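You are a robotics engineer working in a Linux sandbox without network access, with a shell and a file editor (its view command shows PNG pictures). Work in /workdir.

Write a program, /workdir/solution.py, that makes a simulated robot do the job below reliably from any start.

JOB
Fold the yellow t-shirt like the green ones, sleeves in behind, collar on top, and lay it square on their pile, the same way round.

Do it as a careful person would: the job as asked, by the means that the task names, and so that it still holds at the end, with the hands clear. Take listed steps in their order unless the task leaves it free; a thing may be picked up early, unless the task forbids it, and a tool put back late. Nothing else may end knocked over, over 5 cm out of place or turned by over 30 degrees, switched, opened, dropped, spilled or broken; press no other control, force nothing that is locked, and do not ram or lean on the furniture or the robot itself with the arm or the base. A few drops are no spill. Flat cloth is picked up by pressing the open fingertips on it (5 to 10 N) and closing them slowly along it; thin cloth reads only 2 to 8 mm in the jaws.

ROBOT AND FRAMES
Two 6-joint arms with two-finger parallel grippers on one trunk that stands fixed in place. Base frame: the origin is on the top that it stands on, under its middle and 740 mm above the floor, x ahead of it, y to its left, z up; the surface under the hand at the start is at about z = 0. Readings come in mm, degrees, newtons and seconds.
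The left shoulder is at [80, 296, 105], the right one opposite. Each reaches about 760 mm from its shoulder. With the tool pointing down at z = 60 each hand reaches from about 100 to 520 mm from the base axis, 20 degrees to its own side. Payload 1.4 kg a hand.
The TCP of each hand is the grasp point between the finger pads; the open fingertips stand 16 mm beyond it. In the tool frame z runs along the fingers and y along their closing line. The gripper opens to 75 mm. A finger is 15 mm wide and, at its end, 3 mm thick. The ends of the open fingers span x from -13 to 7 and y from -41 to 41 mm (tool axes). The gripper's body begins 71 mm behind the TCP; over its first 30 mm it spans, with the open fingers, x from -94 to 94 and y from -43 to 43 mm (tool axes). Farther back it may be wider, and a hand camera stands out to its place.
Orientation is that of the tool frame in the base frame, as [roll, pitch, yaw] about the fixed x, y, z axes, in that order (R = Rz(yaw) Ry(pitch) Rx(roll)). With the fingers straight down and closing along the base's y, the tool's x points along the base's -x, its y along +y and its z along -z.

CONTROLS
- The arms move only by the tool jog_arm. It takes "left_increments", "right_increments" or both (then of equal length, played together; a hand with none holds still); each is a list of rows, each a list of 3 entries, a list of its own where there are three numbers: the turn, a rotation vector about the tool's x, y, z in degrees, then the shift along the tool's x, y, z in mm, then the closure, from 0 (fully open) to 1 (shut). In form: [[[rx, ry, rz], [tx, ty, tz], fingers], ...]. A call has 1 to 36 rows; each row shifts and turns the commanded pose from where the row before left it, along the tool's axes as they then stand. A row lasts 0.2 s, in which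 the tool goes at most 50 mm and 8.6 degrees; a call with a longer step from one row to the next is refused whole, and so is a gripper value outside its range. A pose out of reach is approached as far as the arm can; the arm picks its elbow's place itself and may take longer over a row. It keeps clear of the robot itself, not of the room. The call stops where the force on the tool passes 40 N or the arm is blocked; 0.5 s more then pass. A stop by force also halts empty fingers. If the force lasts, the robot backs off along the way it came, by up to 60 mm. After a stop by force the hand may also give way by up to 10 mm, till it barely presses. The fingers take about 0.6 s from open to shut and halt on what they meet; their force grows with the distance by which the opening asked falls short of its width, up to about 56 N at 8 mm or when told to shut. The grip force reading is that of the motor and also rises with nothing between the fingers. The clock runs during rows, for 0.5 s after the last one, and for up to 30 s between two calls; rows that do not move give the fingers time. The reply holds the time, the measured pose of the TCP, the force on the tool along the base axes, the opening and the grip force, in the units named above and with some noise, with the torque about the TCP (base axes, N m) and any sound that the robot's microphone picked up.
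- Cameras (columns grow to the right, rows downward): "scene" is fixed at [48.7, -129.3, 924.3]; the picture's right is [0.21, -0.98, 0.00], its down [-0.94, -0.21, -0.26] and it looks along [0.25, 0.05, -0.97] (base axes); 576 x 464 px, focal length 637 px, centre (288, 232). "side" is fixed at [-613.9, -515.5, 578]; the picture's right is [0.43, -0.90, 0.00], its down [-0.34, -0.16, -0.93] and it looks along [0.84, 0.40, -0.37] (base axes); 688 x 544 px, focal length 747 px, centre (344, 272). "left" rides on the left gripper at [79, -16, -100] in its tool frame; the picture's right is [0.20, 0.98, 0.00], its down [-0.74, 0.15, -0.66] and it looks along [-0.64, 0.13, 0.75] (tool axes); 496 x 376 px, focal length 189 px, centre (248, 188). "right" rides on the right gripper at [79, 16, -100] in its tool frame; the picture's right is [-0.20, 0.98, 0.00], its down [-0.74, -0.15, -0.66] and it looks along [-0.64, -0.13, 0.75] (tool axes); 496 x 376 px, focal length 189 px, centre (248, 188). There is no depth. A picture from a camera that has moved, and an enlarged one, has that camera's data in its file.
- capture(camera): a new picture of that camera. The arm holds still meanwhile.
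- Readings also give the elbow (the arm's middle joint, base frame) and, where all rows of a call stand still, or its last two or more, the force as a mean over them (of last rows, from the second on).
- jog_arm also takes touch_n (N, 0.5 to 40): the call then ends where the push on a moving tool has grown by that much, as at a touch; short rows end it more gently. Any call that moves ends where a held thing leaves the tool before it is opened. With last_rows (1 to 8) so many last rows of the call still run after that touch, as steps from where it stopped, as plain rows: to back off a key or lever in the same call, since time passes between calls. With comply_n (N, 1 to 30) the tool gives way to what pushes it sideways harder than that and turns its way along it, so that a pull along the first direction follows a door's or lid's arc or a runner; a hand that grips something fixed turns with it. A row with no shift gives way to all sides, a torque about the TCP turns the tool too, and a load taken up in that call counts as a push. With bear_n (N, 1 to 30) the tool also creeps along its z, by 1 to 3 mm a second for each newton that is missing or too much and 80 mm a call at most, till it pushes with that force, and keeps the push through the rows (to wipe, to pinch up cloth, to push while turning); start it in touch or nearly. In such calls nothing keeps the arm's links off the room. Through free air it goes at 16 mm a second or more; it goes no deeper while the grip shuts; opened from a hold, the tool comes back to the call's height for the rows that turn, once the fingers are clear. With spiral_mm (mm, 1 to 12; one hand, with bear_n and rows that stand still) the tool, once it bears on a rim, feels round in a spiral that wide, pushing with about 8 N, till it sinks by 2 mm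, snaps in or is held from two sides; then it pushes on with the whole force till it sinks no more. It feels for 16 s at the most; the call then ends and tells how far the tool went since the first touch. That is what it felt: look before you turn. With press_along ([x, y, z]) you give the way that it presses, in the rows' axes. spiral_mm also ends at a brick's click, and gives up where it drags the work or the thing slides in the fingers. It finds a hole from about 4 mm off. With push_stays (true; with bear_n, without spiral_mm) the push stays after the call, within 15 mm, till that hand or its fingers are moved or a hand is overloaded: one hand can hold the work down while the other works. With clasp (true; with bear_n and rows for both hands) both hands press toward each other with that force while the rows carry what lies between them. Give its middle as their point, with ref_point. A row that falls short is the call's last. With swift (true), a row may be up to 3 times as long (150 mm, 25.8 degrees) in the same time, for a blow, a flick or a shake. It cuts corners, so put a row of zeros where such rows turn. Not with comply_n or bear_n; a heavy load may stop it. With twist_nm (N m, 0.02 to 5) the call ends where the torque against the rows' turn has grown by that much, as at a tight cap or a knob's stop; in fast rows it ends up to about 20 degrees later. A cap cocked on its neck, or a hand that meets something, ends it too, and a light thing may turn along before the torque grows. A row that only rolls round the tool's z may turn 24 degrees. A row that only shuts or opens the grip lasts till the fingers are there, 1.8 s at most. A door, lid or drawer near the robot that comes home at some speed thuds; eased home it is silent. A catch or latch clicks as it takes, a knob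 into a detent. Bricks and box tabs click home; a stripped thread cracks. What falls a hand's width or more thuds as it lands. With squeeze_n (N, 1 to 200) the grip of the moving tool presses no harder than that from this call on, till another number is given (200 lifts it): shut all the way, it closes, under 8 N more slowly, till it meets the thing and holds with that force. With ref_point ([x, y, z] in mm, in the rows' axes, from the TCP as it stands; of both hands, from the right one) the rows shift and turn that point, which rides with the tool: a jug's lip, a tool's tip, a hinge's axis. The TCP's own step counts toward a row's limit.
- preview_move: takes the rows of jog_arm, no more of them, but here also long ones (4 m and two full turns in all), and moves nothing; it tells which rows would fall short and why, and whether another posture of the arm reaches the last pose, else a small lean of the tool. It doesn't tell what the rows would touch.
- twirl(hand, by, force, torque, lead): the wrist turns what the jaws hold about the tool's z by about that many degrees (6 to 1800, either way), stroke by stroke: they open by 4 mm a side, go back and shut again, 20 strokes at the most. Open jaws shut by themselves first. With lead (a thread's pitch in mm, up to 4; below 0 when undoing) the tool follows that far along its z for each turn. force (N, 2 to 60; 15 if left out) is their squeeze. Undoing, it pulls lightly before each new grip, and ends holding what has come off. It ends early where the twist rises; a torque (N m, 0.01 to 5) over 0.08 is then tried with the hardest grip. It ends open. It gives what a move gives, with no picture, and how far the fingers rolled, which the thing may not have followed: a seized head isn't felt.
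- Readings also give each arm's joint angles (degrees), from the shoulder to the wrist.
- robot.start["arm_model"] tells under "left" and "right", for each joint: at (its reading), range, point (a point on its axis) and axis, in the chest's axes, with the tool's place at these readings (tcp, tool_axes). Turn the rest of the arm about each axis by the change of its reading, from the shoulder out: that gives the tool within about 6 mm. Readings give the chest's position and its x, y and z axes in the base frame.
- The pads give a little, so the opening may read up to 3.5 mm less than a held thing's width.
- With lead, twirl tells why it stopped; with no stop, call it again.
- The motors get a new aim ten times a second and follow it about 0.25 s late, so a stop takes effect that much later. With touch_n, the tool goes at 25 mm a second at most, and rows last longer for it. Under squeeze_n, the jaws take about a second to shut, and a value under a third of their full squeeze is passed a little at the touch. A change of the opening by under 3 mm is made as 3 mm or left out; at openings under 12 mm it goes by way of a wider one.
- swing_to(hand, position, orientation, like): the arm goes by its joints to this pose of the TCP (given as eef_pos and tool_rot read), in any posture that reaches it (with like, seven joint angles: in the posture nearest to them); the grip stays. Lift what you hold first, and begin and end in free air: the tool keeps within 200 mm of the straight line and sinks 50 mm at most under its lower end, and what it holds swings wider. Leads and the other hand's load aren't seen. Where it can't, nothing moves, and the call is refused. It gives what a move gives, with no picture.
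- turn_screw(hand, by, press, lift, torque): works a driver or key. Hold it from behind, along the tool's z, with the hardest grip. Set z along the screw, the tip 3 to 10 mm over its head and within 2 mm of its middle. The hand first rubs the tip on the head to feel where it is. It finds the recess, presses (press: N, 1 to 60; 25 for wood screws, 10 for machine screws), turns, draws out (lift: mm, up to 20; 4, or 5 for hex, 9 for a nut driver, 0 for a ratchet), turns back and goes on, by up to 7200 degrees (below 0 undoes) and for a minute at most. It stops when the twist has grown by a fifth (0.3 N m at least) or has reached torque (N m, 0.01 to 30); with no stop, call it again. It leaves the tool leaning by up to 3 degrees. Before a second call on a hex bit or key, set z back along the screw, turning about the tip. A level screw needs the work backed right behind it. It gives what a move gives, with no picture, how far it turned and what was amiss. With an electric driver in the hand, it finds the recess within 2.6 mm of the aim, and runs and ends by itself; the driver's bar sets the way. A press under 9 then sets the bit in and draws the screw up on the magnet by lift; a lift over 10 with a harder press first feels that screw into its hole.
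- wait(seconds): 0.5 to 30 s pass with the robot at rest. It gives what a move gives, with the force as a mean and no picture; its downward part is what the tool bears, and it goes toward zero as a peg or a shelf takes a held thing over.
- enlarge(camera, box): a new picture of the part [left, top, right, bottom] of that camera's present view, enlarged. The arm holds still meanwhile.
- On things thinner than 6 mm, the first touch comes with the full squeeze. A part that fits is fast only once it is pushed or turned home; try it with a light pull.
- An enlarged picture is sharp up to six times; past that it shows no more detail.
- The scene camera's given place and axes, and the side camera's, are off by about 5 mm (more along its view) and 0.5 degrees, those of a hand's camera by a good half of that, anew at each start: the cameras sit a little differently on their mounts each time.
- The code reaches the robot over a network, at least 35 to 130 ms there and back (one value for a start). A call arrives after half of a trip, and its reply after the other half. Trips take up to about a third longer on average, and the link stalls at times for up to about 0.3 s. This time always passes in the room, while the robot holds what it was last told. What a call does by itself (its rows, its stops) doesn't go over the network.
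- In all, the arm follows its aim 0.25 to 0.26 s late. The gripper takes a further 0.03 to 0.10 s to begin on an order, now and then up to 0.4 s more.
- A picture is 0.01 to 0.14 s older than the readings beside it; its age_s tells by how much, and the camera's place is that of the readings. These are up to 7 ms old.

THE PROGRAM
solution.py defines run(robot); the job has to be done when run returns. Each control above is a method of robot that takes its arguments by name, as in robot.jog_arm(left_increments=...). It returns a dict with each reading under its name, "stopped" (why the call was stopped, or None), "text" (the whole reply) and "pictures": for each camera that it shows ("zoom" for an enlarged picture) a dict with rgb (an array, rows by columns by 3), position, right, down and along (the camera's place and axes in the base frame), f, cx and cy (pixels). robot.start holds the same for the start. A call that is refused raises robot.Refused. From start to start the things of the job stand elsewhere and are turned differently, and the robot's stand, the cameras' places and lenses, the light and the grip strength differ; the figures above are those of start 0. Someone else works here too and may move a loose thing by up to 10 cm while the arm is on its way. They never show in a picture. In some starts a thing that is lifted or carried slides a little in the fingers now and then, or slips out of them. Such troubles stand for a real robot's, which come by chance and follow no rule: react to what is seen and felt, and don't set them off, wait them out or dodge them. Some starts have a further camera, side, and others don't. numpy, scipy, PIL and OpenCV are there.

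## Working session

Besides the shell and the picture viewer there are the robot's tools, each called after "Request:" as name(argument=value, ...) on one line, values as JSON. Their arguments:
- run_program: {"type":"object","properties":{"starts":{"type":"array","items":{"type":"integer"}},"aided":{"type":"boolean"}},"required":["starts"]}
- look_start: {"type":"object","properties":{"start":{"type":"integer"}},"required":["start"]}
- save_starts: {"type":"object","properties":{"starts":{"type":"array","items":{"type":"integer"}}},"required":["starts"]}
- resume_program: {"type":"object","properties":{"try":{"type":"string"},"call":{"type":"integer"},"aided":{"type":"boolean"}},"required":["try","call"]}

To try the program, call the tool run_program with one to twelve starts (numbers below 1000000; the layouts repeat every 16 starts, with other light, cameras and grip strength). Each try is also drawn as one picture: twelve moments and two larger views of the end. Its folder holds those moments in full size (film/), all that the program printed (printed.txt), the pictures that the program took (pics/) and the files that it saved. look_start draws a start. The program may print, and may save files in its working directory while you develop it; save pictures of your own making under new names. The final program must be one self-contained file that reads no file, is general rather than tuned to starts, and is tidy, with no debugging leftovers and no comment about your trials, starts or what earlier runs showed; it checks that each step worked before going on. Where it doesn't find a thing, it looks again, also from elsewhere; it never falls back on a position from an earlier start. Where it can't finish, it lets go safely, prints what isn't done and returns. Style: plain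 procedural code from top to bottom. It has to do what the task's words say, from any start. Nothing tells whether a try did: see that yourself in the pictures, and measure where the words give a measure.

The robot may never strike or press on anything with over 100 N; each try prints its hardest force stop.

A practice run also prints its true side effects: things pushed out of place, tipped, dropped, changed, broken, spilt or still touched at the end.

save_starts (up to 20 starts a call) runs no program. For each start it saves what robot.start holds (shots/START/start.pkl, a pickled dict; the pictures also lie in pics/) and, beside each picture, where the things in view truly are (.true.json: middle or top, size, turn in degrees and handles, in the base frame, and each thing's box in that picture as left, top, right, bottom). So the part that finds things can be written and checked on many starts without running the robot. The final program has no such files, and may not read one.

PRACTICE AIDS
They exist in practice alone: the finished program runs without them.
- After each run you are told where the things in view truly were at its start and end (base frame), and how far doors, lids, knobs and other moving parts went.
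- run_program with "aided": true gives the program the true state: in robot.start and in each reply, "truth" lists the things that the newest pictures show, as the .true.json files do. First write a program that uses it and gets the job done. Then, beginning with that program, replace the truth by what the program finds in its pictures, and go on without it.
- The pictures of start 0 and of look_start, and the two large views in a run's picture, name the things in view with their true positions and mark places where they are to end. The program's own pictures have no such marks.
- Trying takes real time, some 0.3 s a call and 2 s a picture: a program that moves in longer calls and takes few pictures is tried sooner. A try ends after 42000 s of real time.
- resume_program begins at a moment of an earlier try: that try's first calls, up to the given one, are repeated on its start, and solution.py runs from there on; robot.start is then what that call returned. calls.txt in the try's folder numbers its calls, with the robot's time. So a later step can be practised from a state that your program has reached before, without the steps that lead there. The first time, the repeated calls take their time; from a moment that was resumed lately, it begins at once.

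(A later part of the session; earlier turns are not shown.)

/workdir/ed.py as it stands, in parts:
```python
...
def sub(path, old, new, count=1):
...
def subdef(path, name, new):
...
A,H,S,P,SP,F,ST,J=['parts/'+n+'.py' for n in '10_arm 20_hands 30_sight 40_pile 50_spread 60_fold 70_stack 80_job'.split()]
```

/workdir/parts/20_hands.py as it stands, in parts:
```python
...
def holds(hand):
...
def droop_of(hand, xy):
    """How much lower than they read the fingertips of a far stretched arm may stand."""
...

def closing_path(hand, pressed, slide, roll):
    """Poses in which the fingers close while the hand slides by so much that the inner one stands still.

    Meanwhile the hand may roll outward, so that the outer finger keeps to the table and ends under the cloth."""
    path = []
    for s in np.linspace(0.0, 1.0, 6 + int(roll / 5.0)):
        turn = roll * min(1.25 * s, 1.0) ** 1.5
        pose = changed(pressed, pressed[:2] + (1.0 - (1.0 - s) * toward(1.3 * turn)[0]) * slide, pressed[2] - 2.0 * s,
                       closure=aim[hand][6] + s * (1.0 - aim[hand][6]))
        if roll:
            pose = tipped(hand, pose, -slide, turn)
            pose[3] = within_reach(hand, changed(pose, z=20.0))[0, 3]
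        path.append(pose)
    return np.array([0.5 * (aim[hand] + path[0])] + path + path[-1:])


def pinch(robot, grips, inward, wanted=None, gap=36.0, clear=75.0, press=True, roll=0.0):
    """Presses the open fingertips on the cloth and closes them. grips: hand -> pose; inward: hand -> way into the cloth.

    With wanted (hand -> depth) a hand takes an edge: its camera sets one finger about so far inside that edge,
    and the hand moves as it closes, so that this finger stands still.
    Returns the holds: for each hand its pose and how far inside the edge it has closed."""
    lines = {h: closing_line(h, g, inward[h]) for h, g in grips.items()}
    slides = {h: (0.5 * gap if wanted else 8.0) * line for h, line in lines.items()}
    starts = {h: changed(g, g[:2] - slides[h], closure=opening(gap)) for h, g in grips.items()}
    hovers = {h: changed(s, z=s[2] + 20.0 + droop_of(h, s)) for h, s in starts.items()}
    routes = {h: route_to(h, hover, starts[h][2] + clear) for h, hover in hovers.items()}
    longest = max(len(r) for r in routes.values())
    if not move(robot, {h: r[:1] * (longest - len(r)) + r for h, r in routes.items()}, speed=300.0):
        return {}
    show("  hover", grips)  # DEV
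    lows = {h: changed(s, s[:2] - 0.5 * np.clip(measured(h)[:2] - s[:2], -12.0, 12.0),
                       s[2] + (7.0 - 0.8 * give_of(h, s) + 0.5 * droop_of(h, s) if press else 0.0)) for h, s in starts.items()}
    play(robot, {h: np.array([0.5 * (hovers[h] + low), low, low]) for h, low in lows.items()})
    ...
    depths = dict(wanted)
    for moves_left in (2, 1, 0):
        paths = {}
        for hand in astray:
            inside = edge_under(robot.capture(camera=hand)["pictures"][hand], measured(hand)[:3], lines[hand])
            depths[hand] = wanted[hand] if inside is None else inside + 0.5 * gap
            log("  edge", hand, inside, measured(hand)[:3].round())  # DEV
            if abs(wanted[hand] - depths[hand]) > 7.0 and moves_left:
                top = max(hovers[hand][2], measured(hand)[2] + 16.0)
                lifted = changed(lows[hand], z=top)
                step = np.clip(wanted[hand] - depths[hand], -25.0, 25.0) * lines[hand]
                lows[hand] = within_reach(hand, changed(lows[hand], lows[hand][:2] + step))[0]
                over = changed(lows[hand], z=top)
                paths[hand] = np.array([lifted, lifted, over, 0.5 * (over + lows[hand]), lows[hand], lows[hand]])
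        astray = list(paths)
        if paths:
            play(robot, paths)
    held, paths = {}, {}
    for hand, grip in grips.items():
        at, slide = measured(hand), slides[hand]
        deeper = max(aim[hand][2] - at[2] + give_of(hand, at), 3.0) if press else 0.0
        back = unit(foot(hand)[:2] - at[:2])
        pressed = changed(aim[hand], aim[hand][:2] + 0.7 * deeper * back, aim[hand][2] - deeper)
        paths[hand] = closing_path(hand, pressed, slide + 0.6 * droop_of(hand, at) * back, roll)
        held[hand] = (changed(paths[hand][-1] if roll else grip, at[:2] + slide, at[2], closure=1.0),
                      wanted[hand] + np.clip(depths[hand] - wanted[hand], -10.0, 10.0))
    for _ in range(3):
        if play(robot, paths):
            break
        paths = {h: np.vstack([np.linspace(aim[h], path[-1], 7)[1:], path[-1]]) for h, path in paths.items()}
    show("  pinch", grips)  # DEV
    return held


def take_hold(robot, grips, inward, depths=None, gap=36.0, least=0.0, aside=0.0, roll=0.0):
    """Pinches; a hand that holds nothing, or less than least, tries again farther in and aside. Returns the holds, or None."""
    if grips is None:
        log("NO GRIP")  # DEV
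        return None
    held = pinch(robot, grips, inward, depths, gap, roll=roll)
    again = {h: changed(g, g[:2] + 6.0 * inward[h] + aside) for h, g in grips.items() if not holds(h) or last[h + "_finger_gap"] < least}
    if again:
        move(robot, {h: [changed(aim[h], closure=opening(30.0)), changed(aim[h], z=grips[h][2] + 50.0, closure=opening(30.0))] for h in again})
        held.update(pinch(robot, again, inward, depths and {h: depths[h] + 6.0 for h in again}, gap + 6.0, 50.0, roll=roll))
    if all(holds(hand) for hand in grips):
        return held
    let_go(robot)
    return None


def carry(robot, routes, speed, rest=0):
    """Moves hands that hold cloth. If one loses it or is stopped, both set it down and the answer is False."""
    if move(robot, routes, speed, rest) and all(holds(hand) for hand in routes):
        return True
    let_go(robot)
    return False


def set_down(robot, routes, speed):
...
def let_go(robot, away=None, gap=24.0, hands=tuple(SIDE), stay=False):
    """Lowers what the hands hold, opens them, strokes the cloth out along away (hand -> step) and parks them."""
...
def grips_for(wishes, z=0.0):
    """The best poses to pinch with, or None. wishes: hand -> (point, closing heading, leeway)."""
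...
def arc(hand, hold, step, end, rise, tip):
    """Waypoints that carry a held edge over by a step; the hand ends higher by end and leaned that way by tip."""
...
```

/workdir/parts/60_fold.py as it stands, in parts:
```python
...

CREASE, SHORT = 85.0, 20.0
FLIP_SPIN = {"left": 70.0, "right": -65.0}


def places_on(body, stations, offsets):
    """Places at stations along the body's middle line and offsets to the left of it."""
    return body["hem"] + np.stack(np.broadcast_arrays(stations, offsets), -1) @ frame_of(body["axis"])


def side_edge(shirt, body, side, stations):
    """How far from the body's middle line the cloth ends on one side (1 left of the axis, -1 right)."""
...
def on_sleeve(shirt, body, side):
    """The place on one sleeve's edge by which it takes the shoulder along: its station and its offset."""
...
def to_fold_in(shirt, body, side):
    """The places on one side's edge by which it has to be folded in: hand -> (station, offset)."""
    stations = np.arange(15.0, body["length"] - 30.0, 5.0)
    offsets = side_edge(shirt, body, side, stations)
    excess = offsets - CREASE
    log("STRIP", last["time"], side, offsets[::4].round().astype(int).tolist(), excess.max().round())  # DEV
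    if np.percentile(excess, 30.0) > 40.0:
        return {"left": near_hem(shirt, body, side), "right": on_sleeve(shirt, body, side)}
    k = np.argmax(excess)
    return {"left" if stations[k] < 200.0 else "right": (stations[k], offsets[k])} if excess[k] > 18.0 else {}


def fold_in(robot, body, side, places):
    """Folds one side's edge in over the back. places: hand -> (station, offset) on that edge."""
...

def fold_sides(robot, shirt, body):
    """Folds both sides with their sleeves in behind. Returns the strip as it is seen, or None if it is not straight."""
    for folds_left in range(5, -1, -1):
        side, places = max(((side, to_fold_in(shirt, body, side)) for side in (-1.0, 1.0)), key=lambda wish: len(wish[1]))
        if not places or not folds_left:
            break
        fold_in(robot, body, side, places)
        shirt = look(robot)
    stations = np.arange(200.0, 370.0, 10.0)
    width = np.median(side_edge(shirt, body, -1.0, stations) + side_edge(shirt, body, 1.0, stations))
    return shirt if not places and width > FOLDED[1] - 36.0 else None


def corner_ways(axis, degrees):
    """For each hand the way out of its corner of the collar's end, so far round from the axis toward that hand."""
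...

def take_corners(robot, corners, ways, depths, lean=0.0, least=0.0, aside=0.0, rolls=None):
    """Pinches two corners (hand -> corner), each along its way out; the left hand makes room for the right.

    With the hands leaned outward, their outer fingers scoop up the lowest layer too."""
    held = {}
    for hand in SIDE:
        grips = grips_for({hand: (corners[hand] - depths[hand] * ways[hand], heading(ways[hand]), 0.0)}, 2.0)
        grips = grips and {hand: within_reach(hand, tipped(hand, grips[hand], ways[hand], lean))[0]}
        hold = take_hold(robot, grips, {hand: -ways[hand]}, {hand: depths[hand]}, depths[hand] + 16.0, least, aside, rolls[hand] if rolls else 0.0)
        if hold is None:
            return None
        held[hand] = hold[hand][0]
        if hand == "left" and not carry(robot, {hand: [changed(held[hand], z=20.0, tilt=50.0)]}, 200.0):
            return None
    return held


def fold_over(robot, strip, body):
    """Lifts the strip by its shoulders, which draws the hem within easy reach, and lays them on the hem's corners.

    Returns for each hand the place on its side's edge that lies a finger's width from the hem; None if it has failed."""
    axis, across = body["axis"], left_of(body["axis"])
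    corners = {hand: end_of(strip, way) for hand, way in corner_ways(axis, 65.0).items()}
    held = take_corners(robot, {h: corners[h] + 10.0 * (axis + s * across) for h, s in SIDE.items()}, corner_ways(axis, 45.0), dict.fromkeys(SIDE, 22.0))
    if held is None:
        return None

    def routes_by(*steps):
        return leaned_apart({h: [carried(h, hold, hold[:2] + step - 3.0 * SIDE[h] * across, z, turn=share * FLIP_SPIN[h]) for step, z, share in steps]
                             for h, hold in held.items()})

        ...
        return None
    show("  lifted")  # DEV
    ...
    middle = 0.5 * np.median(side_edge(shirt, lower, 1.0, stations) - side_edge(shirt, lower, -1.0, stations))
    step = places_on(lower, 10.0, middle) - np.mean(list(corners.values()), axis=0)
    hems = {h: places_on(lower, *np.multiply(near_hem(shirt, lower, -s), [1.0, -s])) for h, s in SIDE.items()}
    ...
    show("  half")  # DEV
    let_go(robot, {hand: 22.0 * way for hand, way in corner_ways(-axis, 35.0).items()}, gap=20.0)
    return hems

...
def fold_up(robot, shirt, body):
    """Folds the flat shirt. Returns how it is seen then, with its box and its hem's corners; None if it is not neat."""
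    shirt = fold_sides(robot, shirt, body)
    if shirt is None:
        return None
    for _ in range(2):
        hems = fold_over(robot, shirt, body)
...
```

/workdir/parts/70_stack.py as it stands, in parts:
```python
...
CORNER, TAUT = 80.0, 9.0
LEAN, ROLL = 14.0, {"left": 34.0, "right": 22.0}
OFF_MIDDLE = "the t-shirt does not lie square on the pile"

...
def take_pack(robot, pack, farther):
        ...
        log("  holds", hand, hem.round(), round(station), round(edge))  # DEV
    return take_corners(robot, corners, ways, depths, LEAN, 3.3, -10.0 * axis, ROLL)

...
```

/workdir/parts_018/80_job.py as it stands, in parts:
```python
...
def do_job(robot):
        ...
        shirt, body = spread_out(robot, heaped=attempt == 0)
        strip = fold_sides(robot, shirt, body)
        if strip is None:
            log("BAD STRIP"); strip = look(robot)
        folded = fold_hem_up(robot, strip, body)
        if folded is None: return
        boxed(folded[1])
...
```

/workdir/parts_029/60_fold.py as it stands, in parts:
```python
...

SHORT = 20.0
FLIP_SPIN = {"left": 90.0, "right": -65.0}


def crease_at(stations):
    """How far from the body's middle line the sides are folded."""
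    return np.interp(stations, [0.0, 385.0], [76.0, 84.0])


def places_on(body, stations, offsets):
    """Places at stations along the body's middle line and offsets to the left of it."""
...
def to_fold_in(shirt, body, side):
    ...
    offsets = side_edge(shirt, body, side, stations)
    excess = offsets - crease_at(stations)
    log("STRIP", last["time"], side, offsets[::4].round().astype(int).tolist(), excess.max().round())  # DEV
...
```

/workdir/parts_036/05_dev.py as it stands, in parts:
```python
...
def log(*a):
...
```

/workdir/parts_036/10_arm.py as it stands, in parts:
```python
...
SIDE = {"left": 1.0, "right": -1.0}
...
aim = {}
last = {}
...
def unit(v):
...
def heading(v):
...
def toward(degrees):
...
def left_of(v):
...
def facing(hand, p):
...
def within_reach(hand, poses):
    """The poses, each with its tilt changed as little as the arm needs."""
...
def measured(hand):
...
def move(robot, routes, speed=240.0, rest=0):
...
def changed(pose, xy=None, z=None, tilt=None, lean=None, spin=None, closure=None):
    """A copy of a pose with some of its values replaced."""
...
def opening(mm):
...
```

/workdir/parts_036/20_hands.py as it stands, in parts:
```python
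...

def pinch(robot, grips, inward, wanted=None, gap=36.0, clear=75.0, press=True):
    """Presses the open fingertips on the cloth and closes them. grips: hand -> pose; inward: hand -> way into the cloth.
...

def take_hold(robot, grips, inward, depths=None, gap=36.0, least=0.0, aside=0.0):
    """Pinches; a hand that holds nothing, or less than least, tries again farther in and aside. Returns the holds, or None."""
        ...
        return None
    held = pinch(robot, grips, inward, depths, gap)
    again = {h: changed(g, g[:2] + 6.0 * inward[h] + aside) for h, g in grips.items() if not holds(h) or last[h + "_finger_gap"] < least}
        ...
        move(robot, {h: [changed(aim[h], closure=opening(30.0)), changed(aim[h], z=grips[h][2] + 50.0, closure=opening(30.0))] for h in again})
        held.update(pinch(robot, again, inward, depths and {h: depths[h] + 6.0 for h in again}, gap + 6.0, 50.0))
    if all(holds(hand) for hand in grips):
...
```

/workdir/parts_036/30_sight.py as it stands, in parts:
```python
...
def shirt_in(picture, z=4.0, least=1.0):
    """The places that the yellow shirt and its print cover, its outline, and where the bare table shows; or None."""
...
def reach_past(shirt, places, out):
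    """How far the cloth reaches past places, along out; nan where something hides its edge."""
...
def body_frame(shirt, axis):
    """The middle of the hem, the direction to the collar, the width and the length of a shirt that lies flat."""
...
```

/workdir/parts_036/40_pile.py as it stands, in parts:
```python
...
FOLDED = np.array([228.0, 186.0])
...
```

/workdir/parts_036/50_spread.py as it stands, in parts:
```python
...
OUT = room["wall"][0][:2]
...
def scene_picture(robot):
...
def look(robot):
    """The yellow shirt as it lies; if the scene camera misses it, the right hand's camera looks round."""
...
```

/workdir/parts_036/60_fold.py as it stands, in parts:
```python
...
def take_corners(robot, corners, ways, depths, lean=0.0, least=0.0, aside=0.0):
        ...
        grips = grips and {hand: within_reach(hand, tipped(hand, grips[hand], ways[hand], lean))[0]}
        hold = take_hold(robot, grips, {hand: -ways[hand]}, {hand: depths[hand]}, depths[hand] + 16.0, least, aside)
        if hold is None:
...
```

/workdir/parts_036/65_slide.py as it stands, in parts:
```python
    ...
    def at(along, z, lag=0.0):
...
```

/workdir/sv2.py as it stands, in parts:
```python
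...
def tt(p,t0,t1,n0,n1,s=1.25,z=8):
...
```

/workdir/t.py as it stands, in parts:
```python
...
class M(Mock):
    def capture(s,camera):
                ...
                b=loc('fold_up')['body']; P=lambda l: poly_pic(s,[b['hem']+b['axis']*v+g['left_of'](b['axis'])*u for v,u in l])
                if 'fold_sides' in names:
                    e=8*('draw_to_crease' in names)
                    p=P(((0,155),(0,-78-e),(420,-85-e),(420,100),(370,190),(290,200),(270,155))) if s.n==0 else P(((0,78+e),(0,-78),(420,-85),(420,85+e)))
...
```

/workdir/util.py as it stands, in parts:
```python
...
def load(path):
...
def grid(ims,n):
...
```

```bash
cd /workdir && for k in 80 86; do grep -v truth runs/036_start$k/log.txt | sed -n '/FAULT/,$p' | cut -c1-250 | sed 's/array//g; s/np.float64//g' | head -60; echo; done
```

```text
FAULT 163.3 the t-shirt lies askew on the pile
  hover 165.8 r [545,-408,85,24,-1,-2] e[-9,-1,6] gap 35.9
  pinch 169.1 r [561,-409,52,29,0,0] e[16,2,19] gap 3.9
LOOK 177.8 area 40 print 0 []
  drawn 177.8 348
  hover 187.0 r [319,45,29,0,0,71] e[-4,-6,7] gap 35.5
  pinch 190.4 r [322,48,7,1,0,72] e[2,4,22] gap 2.3
  drawn 196.2 417
  hover 206.0 r [344,109,41,19,0,4] e[-6,-2,12] gap 34.3
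  pinch 209.3 r [360,111,7,24,-2,2] e[7,14,25] gap 3.1
  drawn 215.3 404
  hover 218.6 l [389,87,30,-1,-1,12] e[-7,-1,10] gap 35.5
  pinch 221.9 l [392,82,2,1,-1,13] e[4,-5,20] gap 3.1
  widen 383 383
  widen 403 399
LOOK 234.7 area 56 print 0 ['drawn', 'ends']
  hover 237.6 r [359,-201,27,-1,0,-51] e[-7,-9,7] gap 37.1
  pinch 240.9 r [365,-193,1,0,-2,-53] e[7,-6,17] gap 2.3
  drawn 246.9 424
  hover 252.4 r [371,112,43,26,0,0] e[2,-1,13] gap 37.1
  pinch 256.2 r [380,113,7,29,-1,0] e[14,14,25] gap 3.5
  THICK ['right']
  hover 259.5 r [368,89,37,25,-1,0] e[3,-6,8] gap 28.5
  pinch 262.8 r [377,100,8,30,-1,0] e[13,14,24] gap 2.3
  drawn 268.8 429
  hover 273.8 r [227,128,35,14,-2,10] e[0,-11,10] gap 36.3
  pinch 277.1 r [240,137,4,17,-4,10] e[9,6,24] gap 3.1
  drawn 283.1 422
  hover 285.8 l [215,140,28,-2,-1,-72] e[-5,6,8] gap 37.4
  pinch 289.1 l [229,123,6,2,-1,-74] e[4,-1,14] gap 2.7
  widen 404 396
LOOK 301.0 area 100 print 0 ['drawn', 'ends']
  hover 305.1 l [377,206,29,0,-1,5] e[-1,3,9] gap 37.4 r [90,66,28,0,0,2] e[2,-2,8] gap 37.4
  pinch 308.9 l [377,199,1,1,0,6] e[6,3,15] gap 2.3 r [92,66,4,1,0,2] e[-3,3,19] gap 2.7
ARMS 3.0 4 16 [[313, 176, 126, 0, 0, 6], [253, 10, 125, 4, 0, 3]]
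  widen 315 306
  widen 335 317
LOOK 321.8 area 87 print 0 ['drawn', 'ends', 'ends']
  hover 325.5 l [107,46,24,-2,-1,-33] e[-6,6,4] gap 35.5 r [325,-179,27,-2,0,68] e[-7,-6,7] gap 35.5
  pinch 328.9 l [110,36,3,1,-3,-35] e[-10,-11,15] gap 3.9 r [343,-168,4,2,1,69] e[4,-2,16] gap 7.0
LOOK 340.5 area 82 print 123 ['drawn', 'ends', 'ends', 'hem']
  hover 344.6 l [354,279,28,-2,-1,40] e[-11,1,8] gap 36.7 r [206,106,35,4,1,-2] e[-3,-8,14] gap 36.7
  pinch 348.1 l [368,274,0,1,0,41] e[7,2,13] gap 3.5 r [216,117,4,7,0,-3] e[-1,7,22] gap 3.1
  THICK ['left']
  hover 352.2 l [367,266,29,-1,1,41] e[-2,5,9] gap 27.7
  pinch 355.5 l [370,261,3,1,1,42] e[8,8,15] gap 5.9
ARMS -34.0 2 14 [[328, 208, 97, 0, 0, 41], [288, 61, 93, 6, 0, -3]]
STOP None ['row 2 (row 2: the arm would meet the other arm; short by 13.0 mm and 1.0 degrees)', 'row 2 (row 2: the arm would meet the other arm; short by 10.0 mm and 1.0 degrees)'] [([340.0, 233.0, 41.0], [-0.5, 1.8, -4.9]), ([263.0, 79.0, 30.0], [-0
ANCHOR it found no way there; nothing moved
ANCHOR it found no way there; nothing moved
ARMS -3.0 0 14 [[327, 240, 95, -1, 1, 42], [262, 64, 84, 4, 0, -3]]
STOP None ['row 1 (row 1: the arm would meet the other arm; short by 42.0 mm and 1.0 degrees)'] [([334.0, 238.0, 98.0], [-0.3, -1.0, -2.9]), ([261.0, 74.0, 44.0], [2.4, 3.9, -3.5])]
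ARMS -24.0 0 19 [[309, 250, 121, 1, 1, 40], [261, 74, 44, 3, 0, -3]]
STOP None ['row 1 (row 1: the arm would meet the other arm; short by 34.0 mm and 4.0 degrees)'] [([334.0, 238.0, 98.0], [0.7, -1.2, 0.2])]
LOOK 371.6 area 79 print 104 ['drawn', 'ends', 'ends', 'hem', 'ends']
  hover 375.1 r [535,18,37,37,0,1] e[-14,-12,-2] gap 36.3
  pinch 378.4 r [558,42,8,46,0,1] e[24,11,26] gap 2.3
  drawn 384.5 413
  hover 389.3 r [232,117,33,10,0,6] e[-1,-4,10] gap 34.3
  pinch 392.6 r [240,119,5,12,-2,5] e[2,6,23] gap 3.1

FAULT 226.9 the t-shirt is not the same way round as the others
LOOK 230.5 area 8 print 0 []
  hover 233.6 r [479,-448,45,8,1,0] e[-10,10,4] gap 44.0
  pinch 237.1 r [491,-463,31,11,1,0] e[2,7,15] gap 4.8
   green [575.0, -278.0, 28.0] 18.0 8
  hover 246.9 l [260,-3,29,-1,-1,-59] e[-7,5,9] gap 36.4
  pinch 250.2 l [267,-16,4,1,-1,-60] e[-2,0,18] gap 2.4
  widen 258 250
  widen 278 265
LOOK 267.2 area 70 print 0 ['ends']
  hover 271.1 l [401,157,30,-1,-1,-4] e[-8,3,10] gap 37.2 r [136,35,30,-1,1,14] e[-6,-6,10] gap 37.4
  pinch 274.9 l [411,148,1,1,-1,-5] e[4,0,18] gap 2.6 r [144,42,4,0,1,14] e[-8,5,18] gap 4.2
  THICK ['right']
  hover 279.4 r [155,28,30,-1,1,14] e[-3,-5,10] gap 28.2
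  pinch 282.8 r [159,32,4,1,1,14] e[-7,4,17] gap 2.9
ARMS -5.0 3 15 [[340, 143, 120, 1, 0, -5], [283, -2, 122, 4, 0, 14]]
STOP None ['row 4 (row 4: the arm would meet the other arm; short by 12.0 mm and 1.0 degrees)', 'row 4 (row 4: the arm would meet the other arm; short by 12.0 mm and 2.0 degrees)'] [([349.0, 142.0, 100.0], [-1.8, 2.7, -4.1]), ([273.0, 0.0, 110.0], [-
ARMS 1.0 0 1 [[349, 142, 70, 0, -1, -5], [272, 0, 70, 3, 1, 14]]
LOOK 291.0 area 59 print 0 ['ends', 'ends']
  hover 294.2 l [366,175,29,-1,-1,-3] e[-8,3,9] gap 37.4 r [314,-161,30,-1,1,25] e[-9,-3,10] gap 36.7
  pinch 297.5 l [374,165,1,1,-1,-4] e[4,-1,17] gap 2.6 r [325,-150,8,1,1,25] e[0,-1,18] gap 2.6
  widen 319 317
  widen 339 330
LOOK 309.9 area 40 print 5 ['ends', 'ends', 'ends']
  hover 312.9 r [350,-154,29,-1,1,-14] e[-7,0,9] gap 37.1
  pinch 316.2 r [356,-148,3,1,1,-15] e[5,1,15] gap 6.6
  THICK ['right']
  hover 320.3 r [339,-144,30,-1,0,-15] e[-6,-4,10] gap 28.6
  pinch 323.6 r [345,-137,4,1,-1,-15] e[6,-3,15] gap 1.5
  drawn 329.4 440
  hover 332.6 l [389,127,29,-1,-1,2] e[-8,1,9] gap 37.6
  pinch 335.9 l [394,119,2,1,-1,2] e[2,-2,19] gap 2.4
LOOK 346.9 area 57 print 5 ['drawn', 'ends']
  hover 349.7 r [367,-200,30,-1,0,-9] e[-4,-4,10] gap 35.5
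  pinch 353.0 r [372,-191,2,0,-1,-10] e[5,-4,15] gap 2.6
  drawn 359.1 429
  hover 365.4 r [243,138,37,1,0,-112] e[1,-2,12] gap 36.4
  pinch 369.3 r [245,133,4,2,-1,-113] e[6,7,21] gap 3.9
  THICK ['right']
  hover 372.6 r [244,116,36,0,-1,-113] e[2,-6,12] gap 27.9
  pinch 376.0 r [247,125,4,4,-1,-113] e[8,14,21] gap 3.2
  drawn 382.0 401
  hover 387.3 r [311,104,38,16,-1,4] e[2,-1,12] gap 36.6
  pinch 391.1 r [317,99,8,17,-2,3] e[7,4,23] gap 3.1
  drawn 397.1 401
  hover 399.8 l [241,120,27,-2,-1,-67] e[-10,6,7] gap 35.4
  pinch 403.1 l [257,101,5,2,-1,-68] e[-1,-3,15] gap 2.4
  widen 375 373
  widen 395 389
  widen 415 408
LOOK 416.1 area 68 print 0 ['drawn', 'ends']
  hover 420.1 l [321,147,29,-5,-2,-39] e[-5,9,9] gap 37.7 r [87,93,31,-1,1,76] e[-2,-8,11] gap 35.2
  pinch 423.4 l [329,130,2,-2,-4,-41] e[4,1,16] gap 0.0 r [88,103,5,2,1,77] e[-2,10,21] gap 3.1
UNFINISHED time cap
```

```bash
cd /workdir && python - <<'E'
from sv2 import *
ims=[]
for k,tags in ((80,'134 142 153 158 171 179 189 200 209 231 236 243 255'),(95,'153 159 175 180 188 203 224 240 248'),(86,'181 192 208 219 230 239 244 257 264 275'),(83,'002 021 031 042 053 072 082 147 153 163 172 183 201')):
    for t in tags.split():
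        im=tt(load(f'runs/036_start{k}/pics/{t}_scene.png'),-60,520,-60,520,2.9); cv2.putText(im,f'{k} {t}',(3,14),0,0.5,(0,0,255),1); ims.append(im)
cv2.imwrite('v/a.png',grid(ims,10))
E
```

```text
(no output)
```

View /workdir/v/a.png

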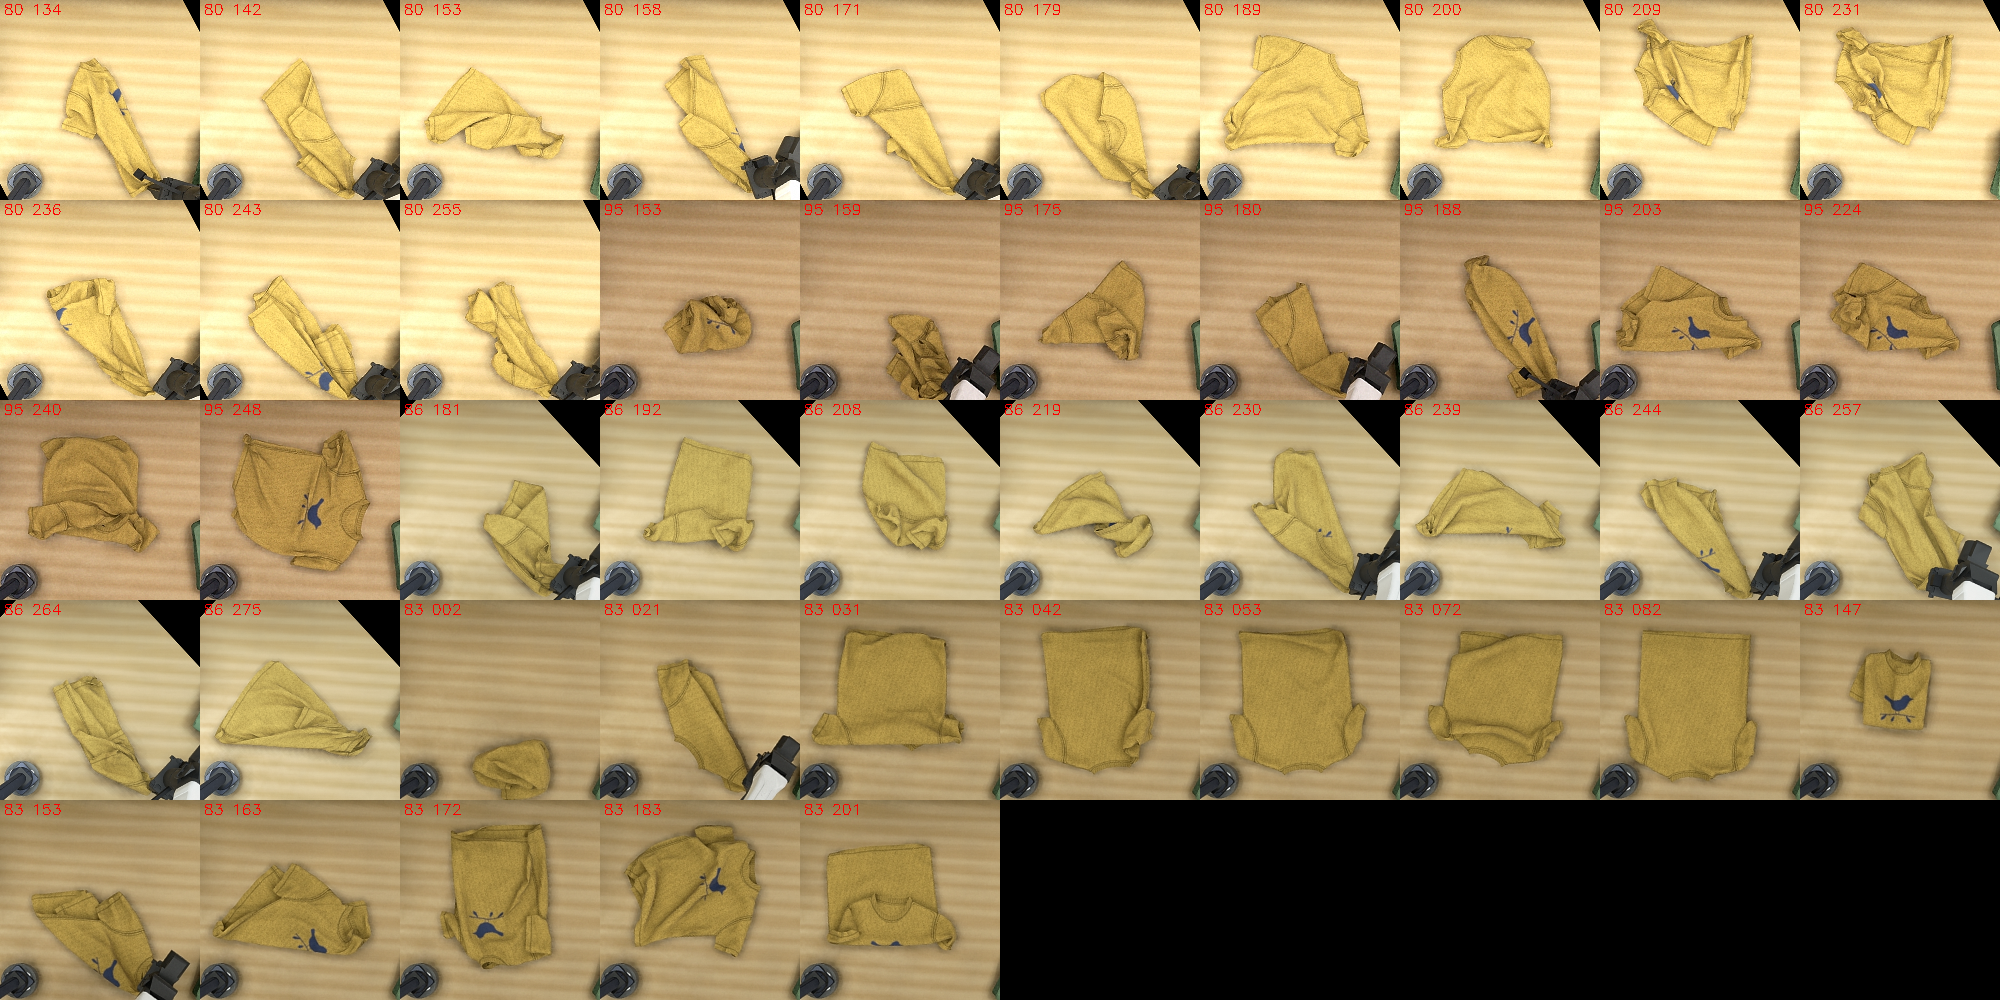

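```bash
cd /workdir && cat L.py; python - <<'E'
from L import *
from util import load
import json
for k,tags in ((91,'032 049 060 064 068'),(95,'030 048 061 065 069'),(86,'033 051 064 068 072'),(83,'082 097 109 113 116'),(83,'210 222 239 241 244'),(80,'031 047 058 062 065'),(81,'051 075 088 092 096')):
    sh=[shirt_in(load(f'runs/036_start{k}/pics/{t}_scene.png'),least=0.05) for t in tags.split()]
    body=body_frame(sh[0],-OUT)
    def shift(before,after,side):
        stations = np.arange(20.0, 230.0, 10.0)
        edge = places_on(body, stations, -side * side_edge(before, body, -side, stations))
        s=reach_past(after, edge, -side * left_of(body["axis"])) / (1.0 - stations / 460.0)
        return round(-side*np.nanmedian(s),1), int(np.isfinite(s).sum())
    print(k, np.round(on_sleeve(sh[0],body,-1.)), np.round(on_sleeve(sh[1],body,1.)), shift(sh[0],sh[1],-1.), [shift(sh[1],a,1.) for a in sh[2:]])
E
```

```text
import glob,re,pickle,json,numpy as np,cv2
from util import load,grid,top
exec(''.join(open(f).read() for f in sorted(glob.glob('/workdir/parts/[0-7]*.py'))))
def log(*a): print(*a)
def start(i): return pickle.load(open(f'/workdir/shots/{i}/start.pkl','rb'))
def zooms(run): return sorted(glob.glob(f'/workdir/runs/{run}/pics/*zoom.png'))
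91 [285. 190.] [340. 171.] (np.float64(-1.7), 21) [(np.float64(27.4), 21), (np.float64(25.6), 19), (np.float64(25.6), 21)]
95 [290. 227.] [340. 174.] (np.float64(-2.0), 21) [(np.float64(29.4), 17), (np.float64(18.9), 9), (np.float64(17.9), 21)]
86 [295. 180.] [340. 171.] (np.float64(-3.5), 21) [(np.float64(20.6), 13), (np.float64(13.4), 18), (np.float64(13.8), 21)]
83 [300. 185.] [340. 183.] (np.float64(-9.0), 21) [(np.float64(29.1), 16), (np.float64(17.3), 13), (np.float64(19.0), 21)]
83 [305. 164.] [340. 180.] (np.float64(-5.0), 21) [(np.float64(44.6), 9), (np.float64(44.4), 10), (np.float64(44.2), 21)]
80 [295. 187.] [340. 182.] (np.float64(-1.5), 21) [(np.float64(8.4), 21), (np.float64(6.3), 16), (np.float64(5.7), 21)]
81 [290. 182.] [340. 174.] (np.float64(-2.6), 21) [(np.float64(28.1), 17), (np.float64(15.3), 13), (np.float64(9.6), 21)]
```

```bash
cd /workdir && for k in 91 95 86 83 80; do echo == $k; grep -v truth runs/036_start$k/log.txt | awk '/STRIP/{c++} c==4||c==10{print}' | grep -v STRIP | grep -v past | head -14 | cut -c1-170; done
```

```text
== 91
  hover 73.9 l [530,50,44,24,19,-39] e[-11,1,10] gap 37.2 r [338,-204,29,-2,1,-24] e[-9,-2,9] gap 37.2
  edge left 16.5 [543.  45.   9.]
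  edge right 2.5 [ 351. -200.    5.]
  edge left 8.5 [557.  33.  10.]
  pinch 79.6 l [555,40,8,36,21,-39] e[25,-18,26] gap 2.4 r [344,-194,3,2,-1,-26] e[10,-3,16] gap 2.6
== 95
  hover 78.7 l [544,40,43,27,22,-36] e[-2,4,9] gap 37.6 r [350,-213,28,-1,1,-25] e[-2,-2,8] gap 37.2
  edge left 34.5 [551.  34.  12.]
  edge right 1.5 [ 354. -211.    4.]
  edge left 16.5 [564.   9.  15.]
  edge left 6.5 [563.  -1.  15.]
  pinch 86.8 l [563,7,14,40,24,-37] e[24,-14,28] gap 2.4 r [345,-202,3,1,-1,-26] e[10,-3,17] gap 2.7
== 86
  hover 79.7 l [534,36,47,27,21,-36] e[-4,0,13] gap 37.4 r [327,-203,27,0,1,-20] e[-3,0,7] gap 37.6
  edge left 15.5 [540.  34.  10.]
  edge right -3.5 [ 332. -201.    5.]
  edge left 9.5 [547.  24.  12.]
  edge left 10.5 [547.  21.  12.]
  pinch 87.4 l [549,28,12,37,24,-36] e[21,-13,28] gap 2.2 r [326,-195,2,1,-1,-22] e[11,-3,14] gap 1.5
== 83
  hover 153.2 l [530,33,48,27,21,-34] e[-6,1,14] gap 37.4 r [320,-207,27,-2,1,-18] e[-8,-1,7] gap 37.8
  edge left 13.5 [542.  29.  15.]
  edge right 7.5 [ 330. -204.    4.]
  edge left 12.5 [543.  23.  16.]
  edge left 8.5 [553.  10.  17.]
  pinch 160.9 l [552,18,17,38,23,-34] e[23,-17,28] gap 2.0 r [323,-197,3,0,-1,-20] e[7,-2,16] gap 3.1
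  hover 359.0 l [535,44,50,23,18,-37] e[-4,-1,17] gap 37.1 r [333,-201,28,-2,1,-21] e[-10,-1,8] gap 34.7
  edge left 14.5 [542.  42.  14.]
  edge right 5.5 [ 346. -197.    4.]
  edge left 12.5 [549.  31.  15.]
  edge left 11.5 [556.  22.  17.]
  pinch 366.8 l [556,30,16,36,20,-38] e[25,-17,27] gap 0.0 r [340,-191,2,1,-1,-23] e[9,-3,16] gap 3.5
  hover 369.5 l [539,41,44,25,20,-37] e[4,-6,11] gap 41.7
  edge left 5.5 [536.  45.  13.]
== 80
  hover 77.7 l [536,35,45,27,21,-36] e[-5,0,10] gap 37.4 r [331,-218,26,-2,1,-23] e[-9,-5,6] gap 37.1
  edge left 10.5 [544.  32.   9.]
  edge right 0.5 [ 346. -211.    4.]
  edge left 6.5 [547.  29.   9.]
  pinch 83.5 l [549,37,9,34,24,-36] e[23,-15,28] gap 2.7 r [339,-206,1,2,-2,-25] e[12,-6,15] gap 2.0
```

```bash
cd /workdir && python - <<'E'
from ed import *
# no roll
subdef(H,'closing_path','')
sub(H,"def pinch(robot, grips, inward, wanted=None, gap=36.0, clear=75.0, press=True, roll=0.0):","def pinch(robot, grips, inward, wanted=None, gap=36.0, clear=75.0, press=True):")
sub(H,'''        paths[hand] = closing_path(hand, pressed, slide + 0.6 * droop_of(hand, at) * back, roll)
        held[hand] = (changed(paths[hand][-1] if roll else grip, at[:2] + slide, at[2], closure=1.0),
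''','''        shut = changed(pressed, pressed[:2] + slide + 0.6 * droop_of(hand, at) * back, pressed[2] - 2.0, closure=1.0)
        paths[hand] = np.vstack([0.5 * (aim[hand] + pressed), np.linspace(pressed, shut, 6), shut])
        held[hand] = (changed(grip, at[:2] + slide, at[2], closure=1.0),
''')
sub(H,"least=0.0, aside=0.0, roll=0.0):","least=0.0, aside=0.0):")
sub(H,"depths, gap, roll=roll)","depths, gap)")
sub(H,"gap + 6.0, 50.0, roll=roll))","gap + 6.0, 50.0))")
sub(F,"aside=0.0, rolls=None):","aside=0.0):")
sub(F,"least, aside, rolls[hand] if rolls else 0.0)","least, aside)")
sub(ST,"LEAN, ROLL = 14.0, {\"left\": 34.0, \"right\": 22.0}\n","")
sub(ST,"depths, LEAN, 3.3, -10.0 * axis, ROLL)","depths, 14.0, 3.3, -10.0 * axis)")
# far hands fall short of where they read
sub(H,'''    starts = {h: changed(g, g[:2] - slides[h], closure=opening(gap)) for h, g in grips.items()}
''','''    shorts = {h: (0.9 if wanted else 0.0) * droop_of(h, g) * toward(facing(h, g)) for h, g in grips.items()}
    starts = {h: within_reach(h, changed(g, g[:2] - slides[h] + shorts[h], closure=opening(gap)))[0] for h, g in grips.items()}
''')
sub(H,"top = max(hovers[hand][2], measured(hand)[2] + 16.0)","top = max(hovers[hand][2], measured(hand)[2] + 18.0 + droop_of(hand, lows[hand]))")
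sub(H,"np.array([lifted, lifted, over, 0.5 * (over + lows[hand]), lows[hand], lows[hand]])","np.array([lifted, lifted, lifted, over, over, 0.5 * (over + lows[hand]), lows[hand], lows[hand]])")
subdef(H,'carry','''def carry(robot, routes, speed, rest=0):
    """Moves hands that hold cloth. If one loses it or is stopped on the way, both set it down and the answer is False."""
    arrived = move(robot, routes, speed, rest) or all(np.linalg.norm(aim[h][:3] - route[-1][:3]) < 30.0 for h, route in routes.items())
    if arrived and all(holds(hand) for hand in routes):
        return True
    let_go(robot)
    return False
''')
sub(F,"CREASE, SHORT = 85.0, 20.0\n","SHORT = 20.0\n")
sub(F,'''def places_on(body''','''def crease_at(stations):
    """How far from the middle line the sides are folded: the hem stays wider than the shoulders that are to lie on it."""
    return 96.0 - 0.04 * stations


def places_on(body''')
subdef(F,'draw_to_crease','''def followed(body, side, before, after):
    """The body's frame, turned about the collar as far as a fold on one side has dragged the edge on the other."""
    stations, out = np.arange(20.0, 230.0, 10.0), -side * left_of(body["axis"])
    edge = places_on(body, stations, -side * side_edge(before, body, -side, stations))
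    shifts = reach_past(after, edge, out) / (1.0 - stations / 460.0)
    hem = body["hem"] + (np.nanmedian(shifts) if np.isfinite(shifts).sum() > 3 else 0.0) * out
    return {**body, "hem": hem, "axis": unit(places_on(body, 460.0, 0.0) - hem)}


def draw_to_crease(robot, before, body, side, places):
    """Draws a held flap on until its fold lies on the crease; each hand minds the part of it that is nearest."""
    stations, out = np.arange(20.0, 380.0, 10.0), side * left_of(body["axis"])
    for first in (True, False, False):
        shirt = shirt_in(scene_picture(robot), least=0.05)
        past = np.full(len(stations), np.nan)
        if shirt:
            past = reach_past(shirt, places_on(followed(body, side, before, shirt), stations, side * crease_at(stations)), out)
        more = {}
        for hand, (station, _) in places.items():
            mine = np.isfinite(past) & (np.abs(stations - station - 20.0) < 85.0)
            more[hand] = np.clip(1.8 * np.median(past[mine]), -8.0, 36.0) if mine.sum() > 2 else SHORT * first
        log("  past", last["time"], np.nan_to_num(past[::2], nan=99).round().astype(int).tolist(), np.round(list(more.values())))  # DEV
        if not first and max(more.values()) < 8.0:
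            break
        if not carry(robot, {h: [changed(aim[h], aim[h][:2] - more[h] * out, aim[h][2] - 8.0 * first)] for h in places}, 80.0, rest=1):
            return False
    return True
''')
sub(F,"excess = offsets - CREASE","excess = offsets - crease_at(stations)")
sub(F,"if excess[k] > 18.0 else {}","if excess[k] > 20.0 else {}")
subdef(F,'fold_in','''def fold_in(robot, shirt, body, side, places):
    """Folds one side's edge in over the back. places: hand -> (station, offset) on that edge.

    A sleeve that is held low is also drawn toward the hem, which brings its shoulder in."""
    out = side * left_of(body["axis"])
    wishes = {h: (places_on(body, station, side * (offset - 20.0)), heading(out), 30.0) for h, (station, offset) in places.items()}
    held = take_hold(robot, grips_for(wishes), {hand: -out for hand in places}, dict.fromkeys(places, 20.0))
    if held is None:
        return
    routes = {}
    for hand, (station, offset) in places.items():
        hold, depth = held[hand]
        beyond, sleeve = offset - crease_at(station), station > 260.0
        step = -max(2.0 * (beyond - depth) - SHORT * (1.8 if sleeve else 1.0), beyond + 4.0) * out
        routes[hand] = arc(hand, hold, step - sleeve * 0.3 * max(340.0 - station, 0.0) * body["axis"], 22.0 if sleeve else 18.0, 0.42, 30.0)
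    if carry(robot, routes, 140.0) and draw_to_crease(robot, shirt, body, side, places):
        let_go(robot, {hand: -18.0 * out for hand in places}, gap=20.0)
''')
subdef(F,'fold_sides','''def fold_sides(robot, shirt, body):
    """Folds both sides with their sleeves in behind. Returns the strip as it is seen and its frame, or None if it is not straight."""
    for folds_left in range(5, -1, -1):
        side, places = max(((side, to_fold_in(shirt, body, side)) for side in (-1.0, 1.0)), key=lambda wish: len(wish[1]))
        if not places or not folds_left:
            break
        fold_in(robot, shirt, body, side, places)
        before, shirt = shirt, look(robot)
        body = followed(body, side, before, shirt)
    stations = np.arange(200.0, 370.0, 10.0)
    width = np.median(side_edge(shirt, body, -1.0, stations) + side_edge(shirt, body, 1.0, stations))
    return (shirt, body) if not places and width > FOLDED[1] - 38.0 else None
''')
sub(F,'''    shirt = fold_sides(robot, shirt, body)
    if shirt is None:
        return None
''','''    strip = fold_sides(robot, shirt, body)
    if strip is None:
        return None
    shirt, body = strip
''')
sub(F,"corner_ways(axis, 45.0), dict.fromkeys(SIDE, 22.0))","corner_ways(axis, 45.0), dict.fromkeys(SIDE, 28.0), 6.0)")
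sub(F,"step = places_on(lower, 10.0, middle)","step = places_on(lower, -2.0, middle)")
sub(F,"{hand: 22.0 * way for hand, way in corner_ways(-axis, 35.0).items()}","{hand: 26.0 * way for hand, way in corner_ways(-axis, 35.0).items()}")
E
diff parts_036/20_hands.py parts/20_hands.py; cat t.py; cat tp.py
```

```text
68c68,69
<     starts = {h: changed(g, g[:2] - slides[h], closure=opening(gap)) for h, g in grips.items()}
---
>     shorts = {h: (0.9 if wanted else 0.0) * droop_of(h, g) * toward(facing(h, g)) for h, g in grips.items()}
>     starts = {h: within_reach(h, changed(g, g[:2] - slides[h] + shorts[h], closure=opening(gap)))[0] for h, g in grips.items()}
87c88
<                 top = max(hovers[hand][2], measured(hand)[2] + 16.0)
---
>                 top = max(hovers[hand][2], measured(hand)[2] + 18.0 + droop_of(hand, lows[hand]))
92c93
<                 paths[hand] = np.array([lifted, lifted, over, 0.5 * (over + lows[hand]), lows[hand], lows[hand]])
---
>                 paths[hand] = np.array([lifted, lifted, lifted, over, over, 0.5 * (over + lows[hand]), lows[hand], lows[hand]])
99d99
<         held[hand] = changed(grip, at[:2] + slide, at[2], closure=1.0), wanted[hand] + np.clip(depths[hand] - wanted[hand], -10.0, 10.0)
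103c103,106
<         paths[hand] = pressed, changed(pressed, pressed[:2] + slide + 0.6 * droop_of(hand, at) * back, pressed[2] - 2.0, closure=1.0)
---
>         shut = changed(pressed, pressed[:2] + slide + 0.6 * droop_of(hand, at) * back, pressed[2] - 2.0, closure=1.0)
>         paths[hand] = np.vstack([0.5 * (aim[hand] + pressed), np.linspace(pressed, shut, 6), shut])
>         held[hand] = (changed(grip, at[:2] + slide, at[2], closure=1.0),
>                       wanted[hand] + np.clip(depths[hand] - wanted[hand], -10.0, 10.0))
105,106c108
<         pressed = {h: changed(p[0], closure=aim[h][6]) for h, p in paths.items()}
<         if play(robot, {h: np.vstack([0.5 * (aim[h] + pressed[h]), np.linspace(pressed[h], p[1], 6), p[1]]) for h, p in paths.items()}):
---
>         if play(robot, paths):
107a110
>         paths = {h: np.vstack([np.linspace(aim[h], path[-1], 7)[1:], path[-1]]) for h, path in paths.items()}
129,130c132,134
<     """Moves hands that hold cloth. If one loses it or is stopped, both set it down and the answer is False."""
<     if move(robot, routes, speed, rest) and all(holds(hand) for hand in routes):
---
>     """Moves hands that hold cloth. If one loses it or is stopped on the way, both set it down and the answer is False."""
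>     arrived = move(robot, routes, speed, rest) or all(np.linalg.norm(aim[h][:3] - route[-1][:3]) < 30.0 for h, route in routes.items())
>     if arrived and all(holds(hand) for hand in routes):
from mock import *
import sys,time
PILE+= [[493,-341,-45],[450,-528,-41],[449,-374,-75],[479,-364,-40]]
def S(run,k): return load(sorted(glob.glob(f'/workdir/runs/{run}/pics/*zoom.png'))[k])
def poly_pic(m,pts):
    from util import proj
    p=dict(m.start['pictures']['scene']); p={k:(np.array(v) if k in('position','right','down','along') else v) for k,v in p.items()}
    q0=m.g['remounted'](p,m.g['room']['scene error']); im=np.full(p['rgb'].shape,(215,180,130),np.uint8); cv2.fillPoly(im,[proj(q0,[[*q,0] for q in pts]).astype(np.int32)],(200,170,70)); p['rgb']=im; return p
def green_pic(m,p,i,yellow=False):
    from util import proj
    p={k:(np.array(v) if k in('position','right','down','along') else v) for k,v in p.items()}
    H=m.g['HALF_TOP']; o=np.vstack([H,(H*[1,-1])[::-1]]); d=m.g['toward'](PILE[i][2]+90); F=np.array([d,[-d[1],d[0]]]); im=np.full(p['rgb'].shape,(215,180,130),np.uint8)
    for q,c in ((o,(200,170,70) if yellow else (120,160,120)),(np.array([[-30,-30],[-30,30],[-70,30],[-70,-30]]),(50,70,120))):
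        cv2.fillPoly(im,[proj(p,np.c_[q@F+PILE[i][:2],np.full(len(q),40)]).astype(np.int32)],c)
    p['rgb']=im; return p
class M(Mock):
    def capture(s,camera):
        r=dict(s.r); g=s.g
        if camera=='scene':
            import inspect; st=inspect.stack(); names=[f.function for f in st]; j=[16,17,18,19,21,22,24,26][s.i%8]
            loc=lambda n: st[names.index(n)].frame.f_locals
            if 'spread_out' in names:
                k=s.k; s.k+=1; fs=sorted(glob.glob(f'/workdir/runs/018_start{j}/pics/*_scene.png'))
                p=g['remounted'](load(fs[min(k,3)+1]),g['scene_error'](load(fs[0]))-g['room']['scene error']); s.flat=p; s.n=0
            elif 'fold_up' in names:
                b=loc('fold_up')['body']; P=lambda l: poly_pic(s,[b['hem']+b['axis']*v+g['left_of'](b['axis'])*u for v,u in l])
                if 'fold_sides' in names:
                    e=8*('draw_to_crease' in names)
                    p=P(((0,155),(0,-78-e),(420,-85-e),(420,100),(370,190),(290,200),(270,155))) if s.n==0 else P(((0,78+e),(0,-78),(420,-85),(420,85+e)))
                    s.n+=not e
                elif 'fold_over' in names: p=P(((108,84),(108,-84),(400,-88),(400,88)))
                else: p=P(((112,88),(95,57),(110,30),(110,-30),(95,-57),(112,-88),(315,-88),(315,88)))
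            else: p=s.start['pictures']['scene']
        elif camera=='right' and s.r['right_eef_pos'][2]>100: p=green_pic(s,hand_pic(s,camera),s.i,'laid' in open('log.txt').read())
        else: p=hand_pic(s,camera)
        r['pictures']={camera:p}; return r
    def enlarge(s,camera,box): return dict(s.r)
def go(i):
    os.makedirs(f'/tmp/m{i}',exist_ok=True); os.chdir(f'/tmp/m{i}'); open('log.txt','w').close()
    g={}; exec(compile(open('/workdir/solution.py').read(),'solution.py','exec'),g); m=M(i); m.g=g
    f=g['slide_pile']
    def sl(robot,middle,*a):
        r=f(robot,middle,*a); PILE[i][0]+=r[0]-middle[0]; PILE[i][1]+=r[1]-middle[1]; return r
    g['slide_pile']=sl
    m.i=i; m.k=0; t=time.time(); g['run'](m); print('==',i,'T',m.r['time'],'cpu',round(time.time()-t,1)); return open('log.txt').read()
if __name__=='__main__':
    for i in sys.argv[2:]:
        print('\n'.join(l[:250] for l in go(int(i)).split('\n') if any(k in l for k in sys.argv[1].split(','))))
from L import *
from pv import XY
import sys,time
box={'middle':spot(213,240),'axis':OUT,'size':np.array([216.,186])}
ways=corner_ways(OUT,CORNER); held={}
for h,s in SIDE.items():
    c=spot(213-s*93,300); g=grips_for({h:(c-42*ways[h],heading(ways[h]),0.0)},4.0)[h]; g=within_reach(h,tipped(h,g,ways[h],18.))[0]; held[h]=changed(g,closure=1.0); aim[h]=held[h]
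aim['left']=changed(aim['left'],z=22.,tilt=50.)
print({h:v.round().tolist() for h,v in held.items()}, arms_apart(aim['left'],aim['right']), slack('right',held['right']))
for a in sys.argv[1:]:
    k=int(a.rstrip('n')); x,y,hd=XY[k]; p={'middle':np.array([x,y],float),'axis':toward(hd)}
    if a.endswith('n'): p['middle']=p['middle']+step_nearer(p)
    r=laying_routes(held,box,p); q=plan_paths(r,200.)
    print(a,p['middle'].round(),round(left_reach(p['middle'],p['axis'])),[slack(h,np.array(r[h][1:])).round().astype(int).tolist() for h in SIDE],'path',[slack(h,q[h]).min().round(1) for h in SIDE],'arms',arms_apart(q['left'],q['right']).min().round(),len(q['left']),[round(reach('left',v)) for v in r['left'][5:]])
    if arms_apart(q['left'],q['right']).min()<25 or len(q['left'])>45:
        for h in SIDE: print('    ',np.array(r[h])[:,3:6].round().astype(int).tolist())
```

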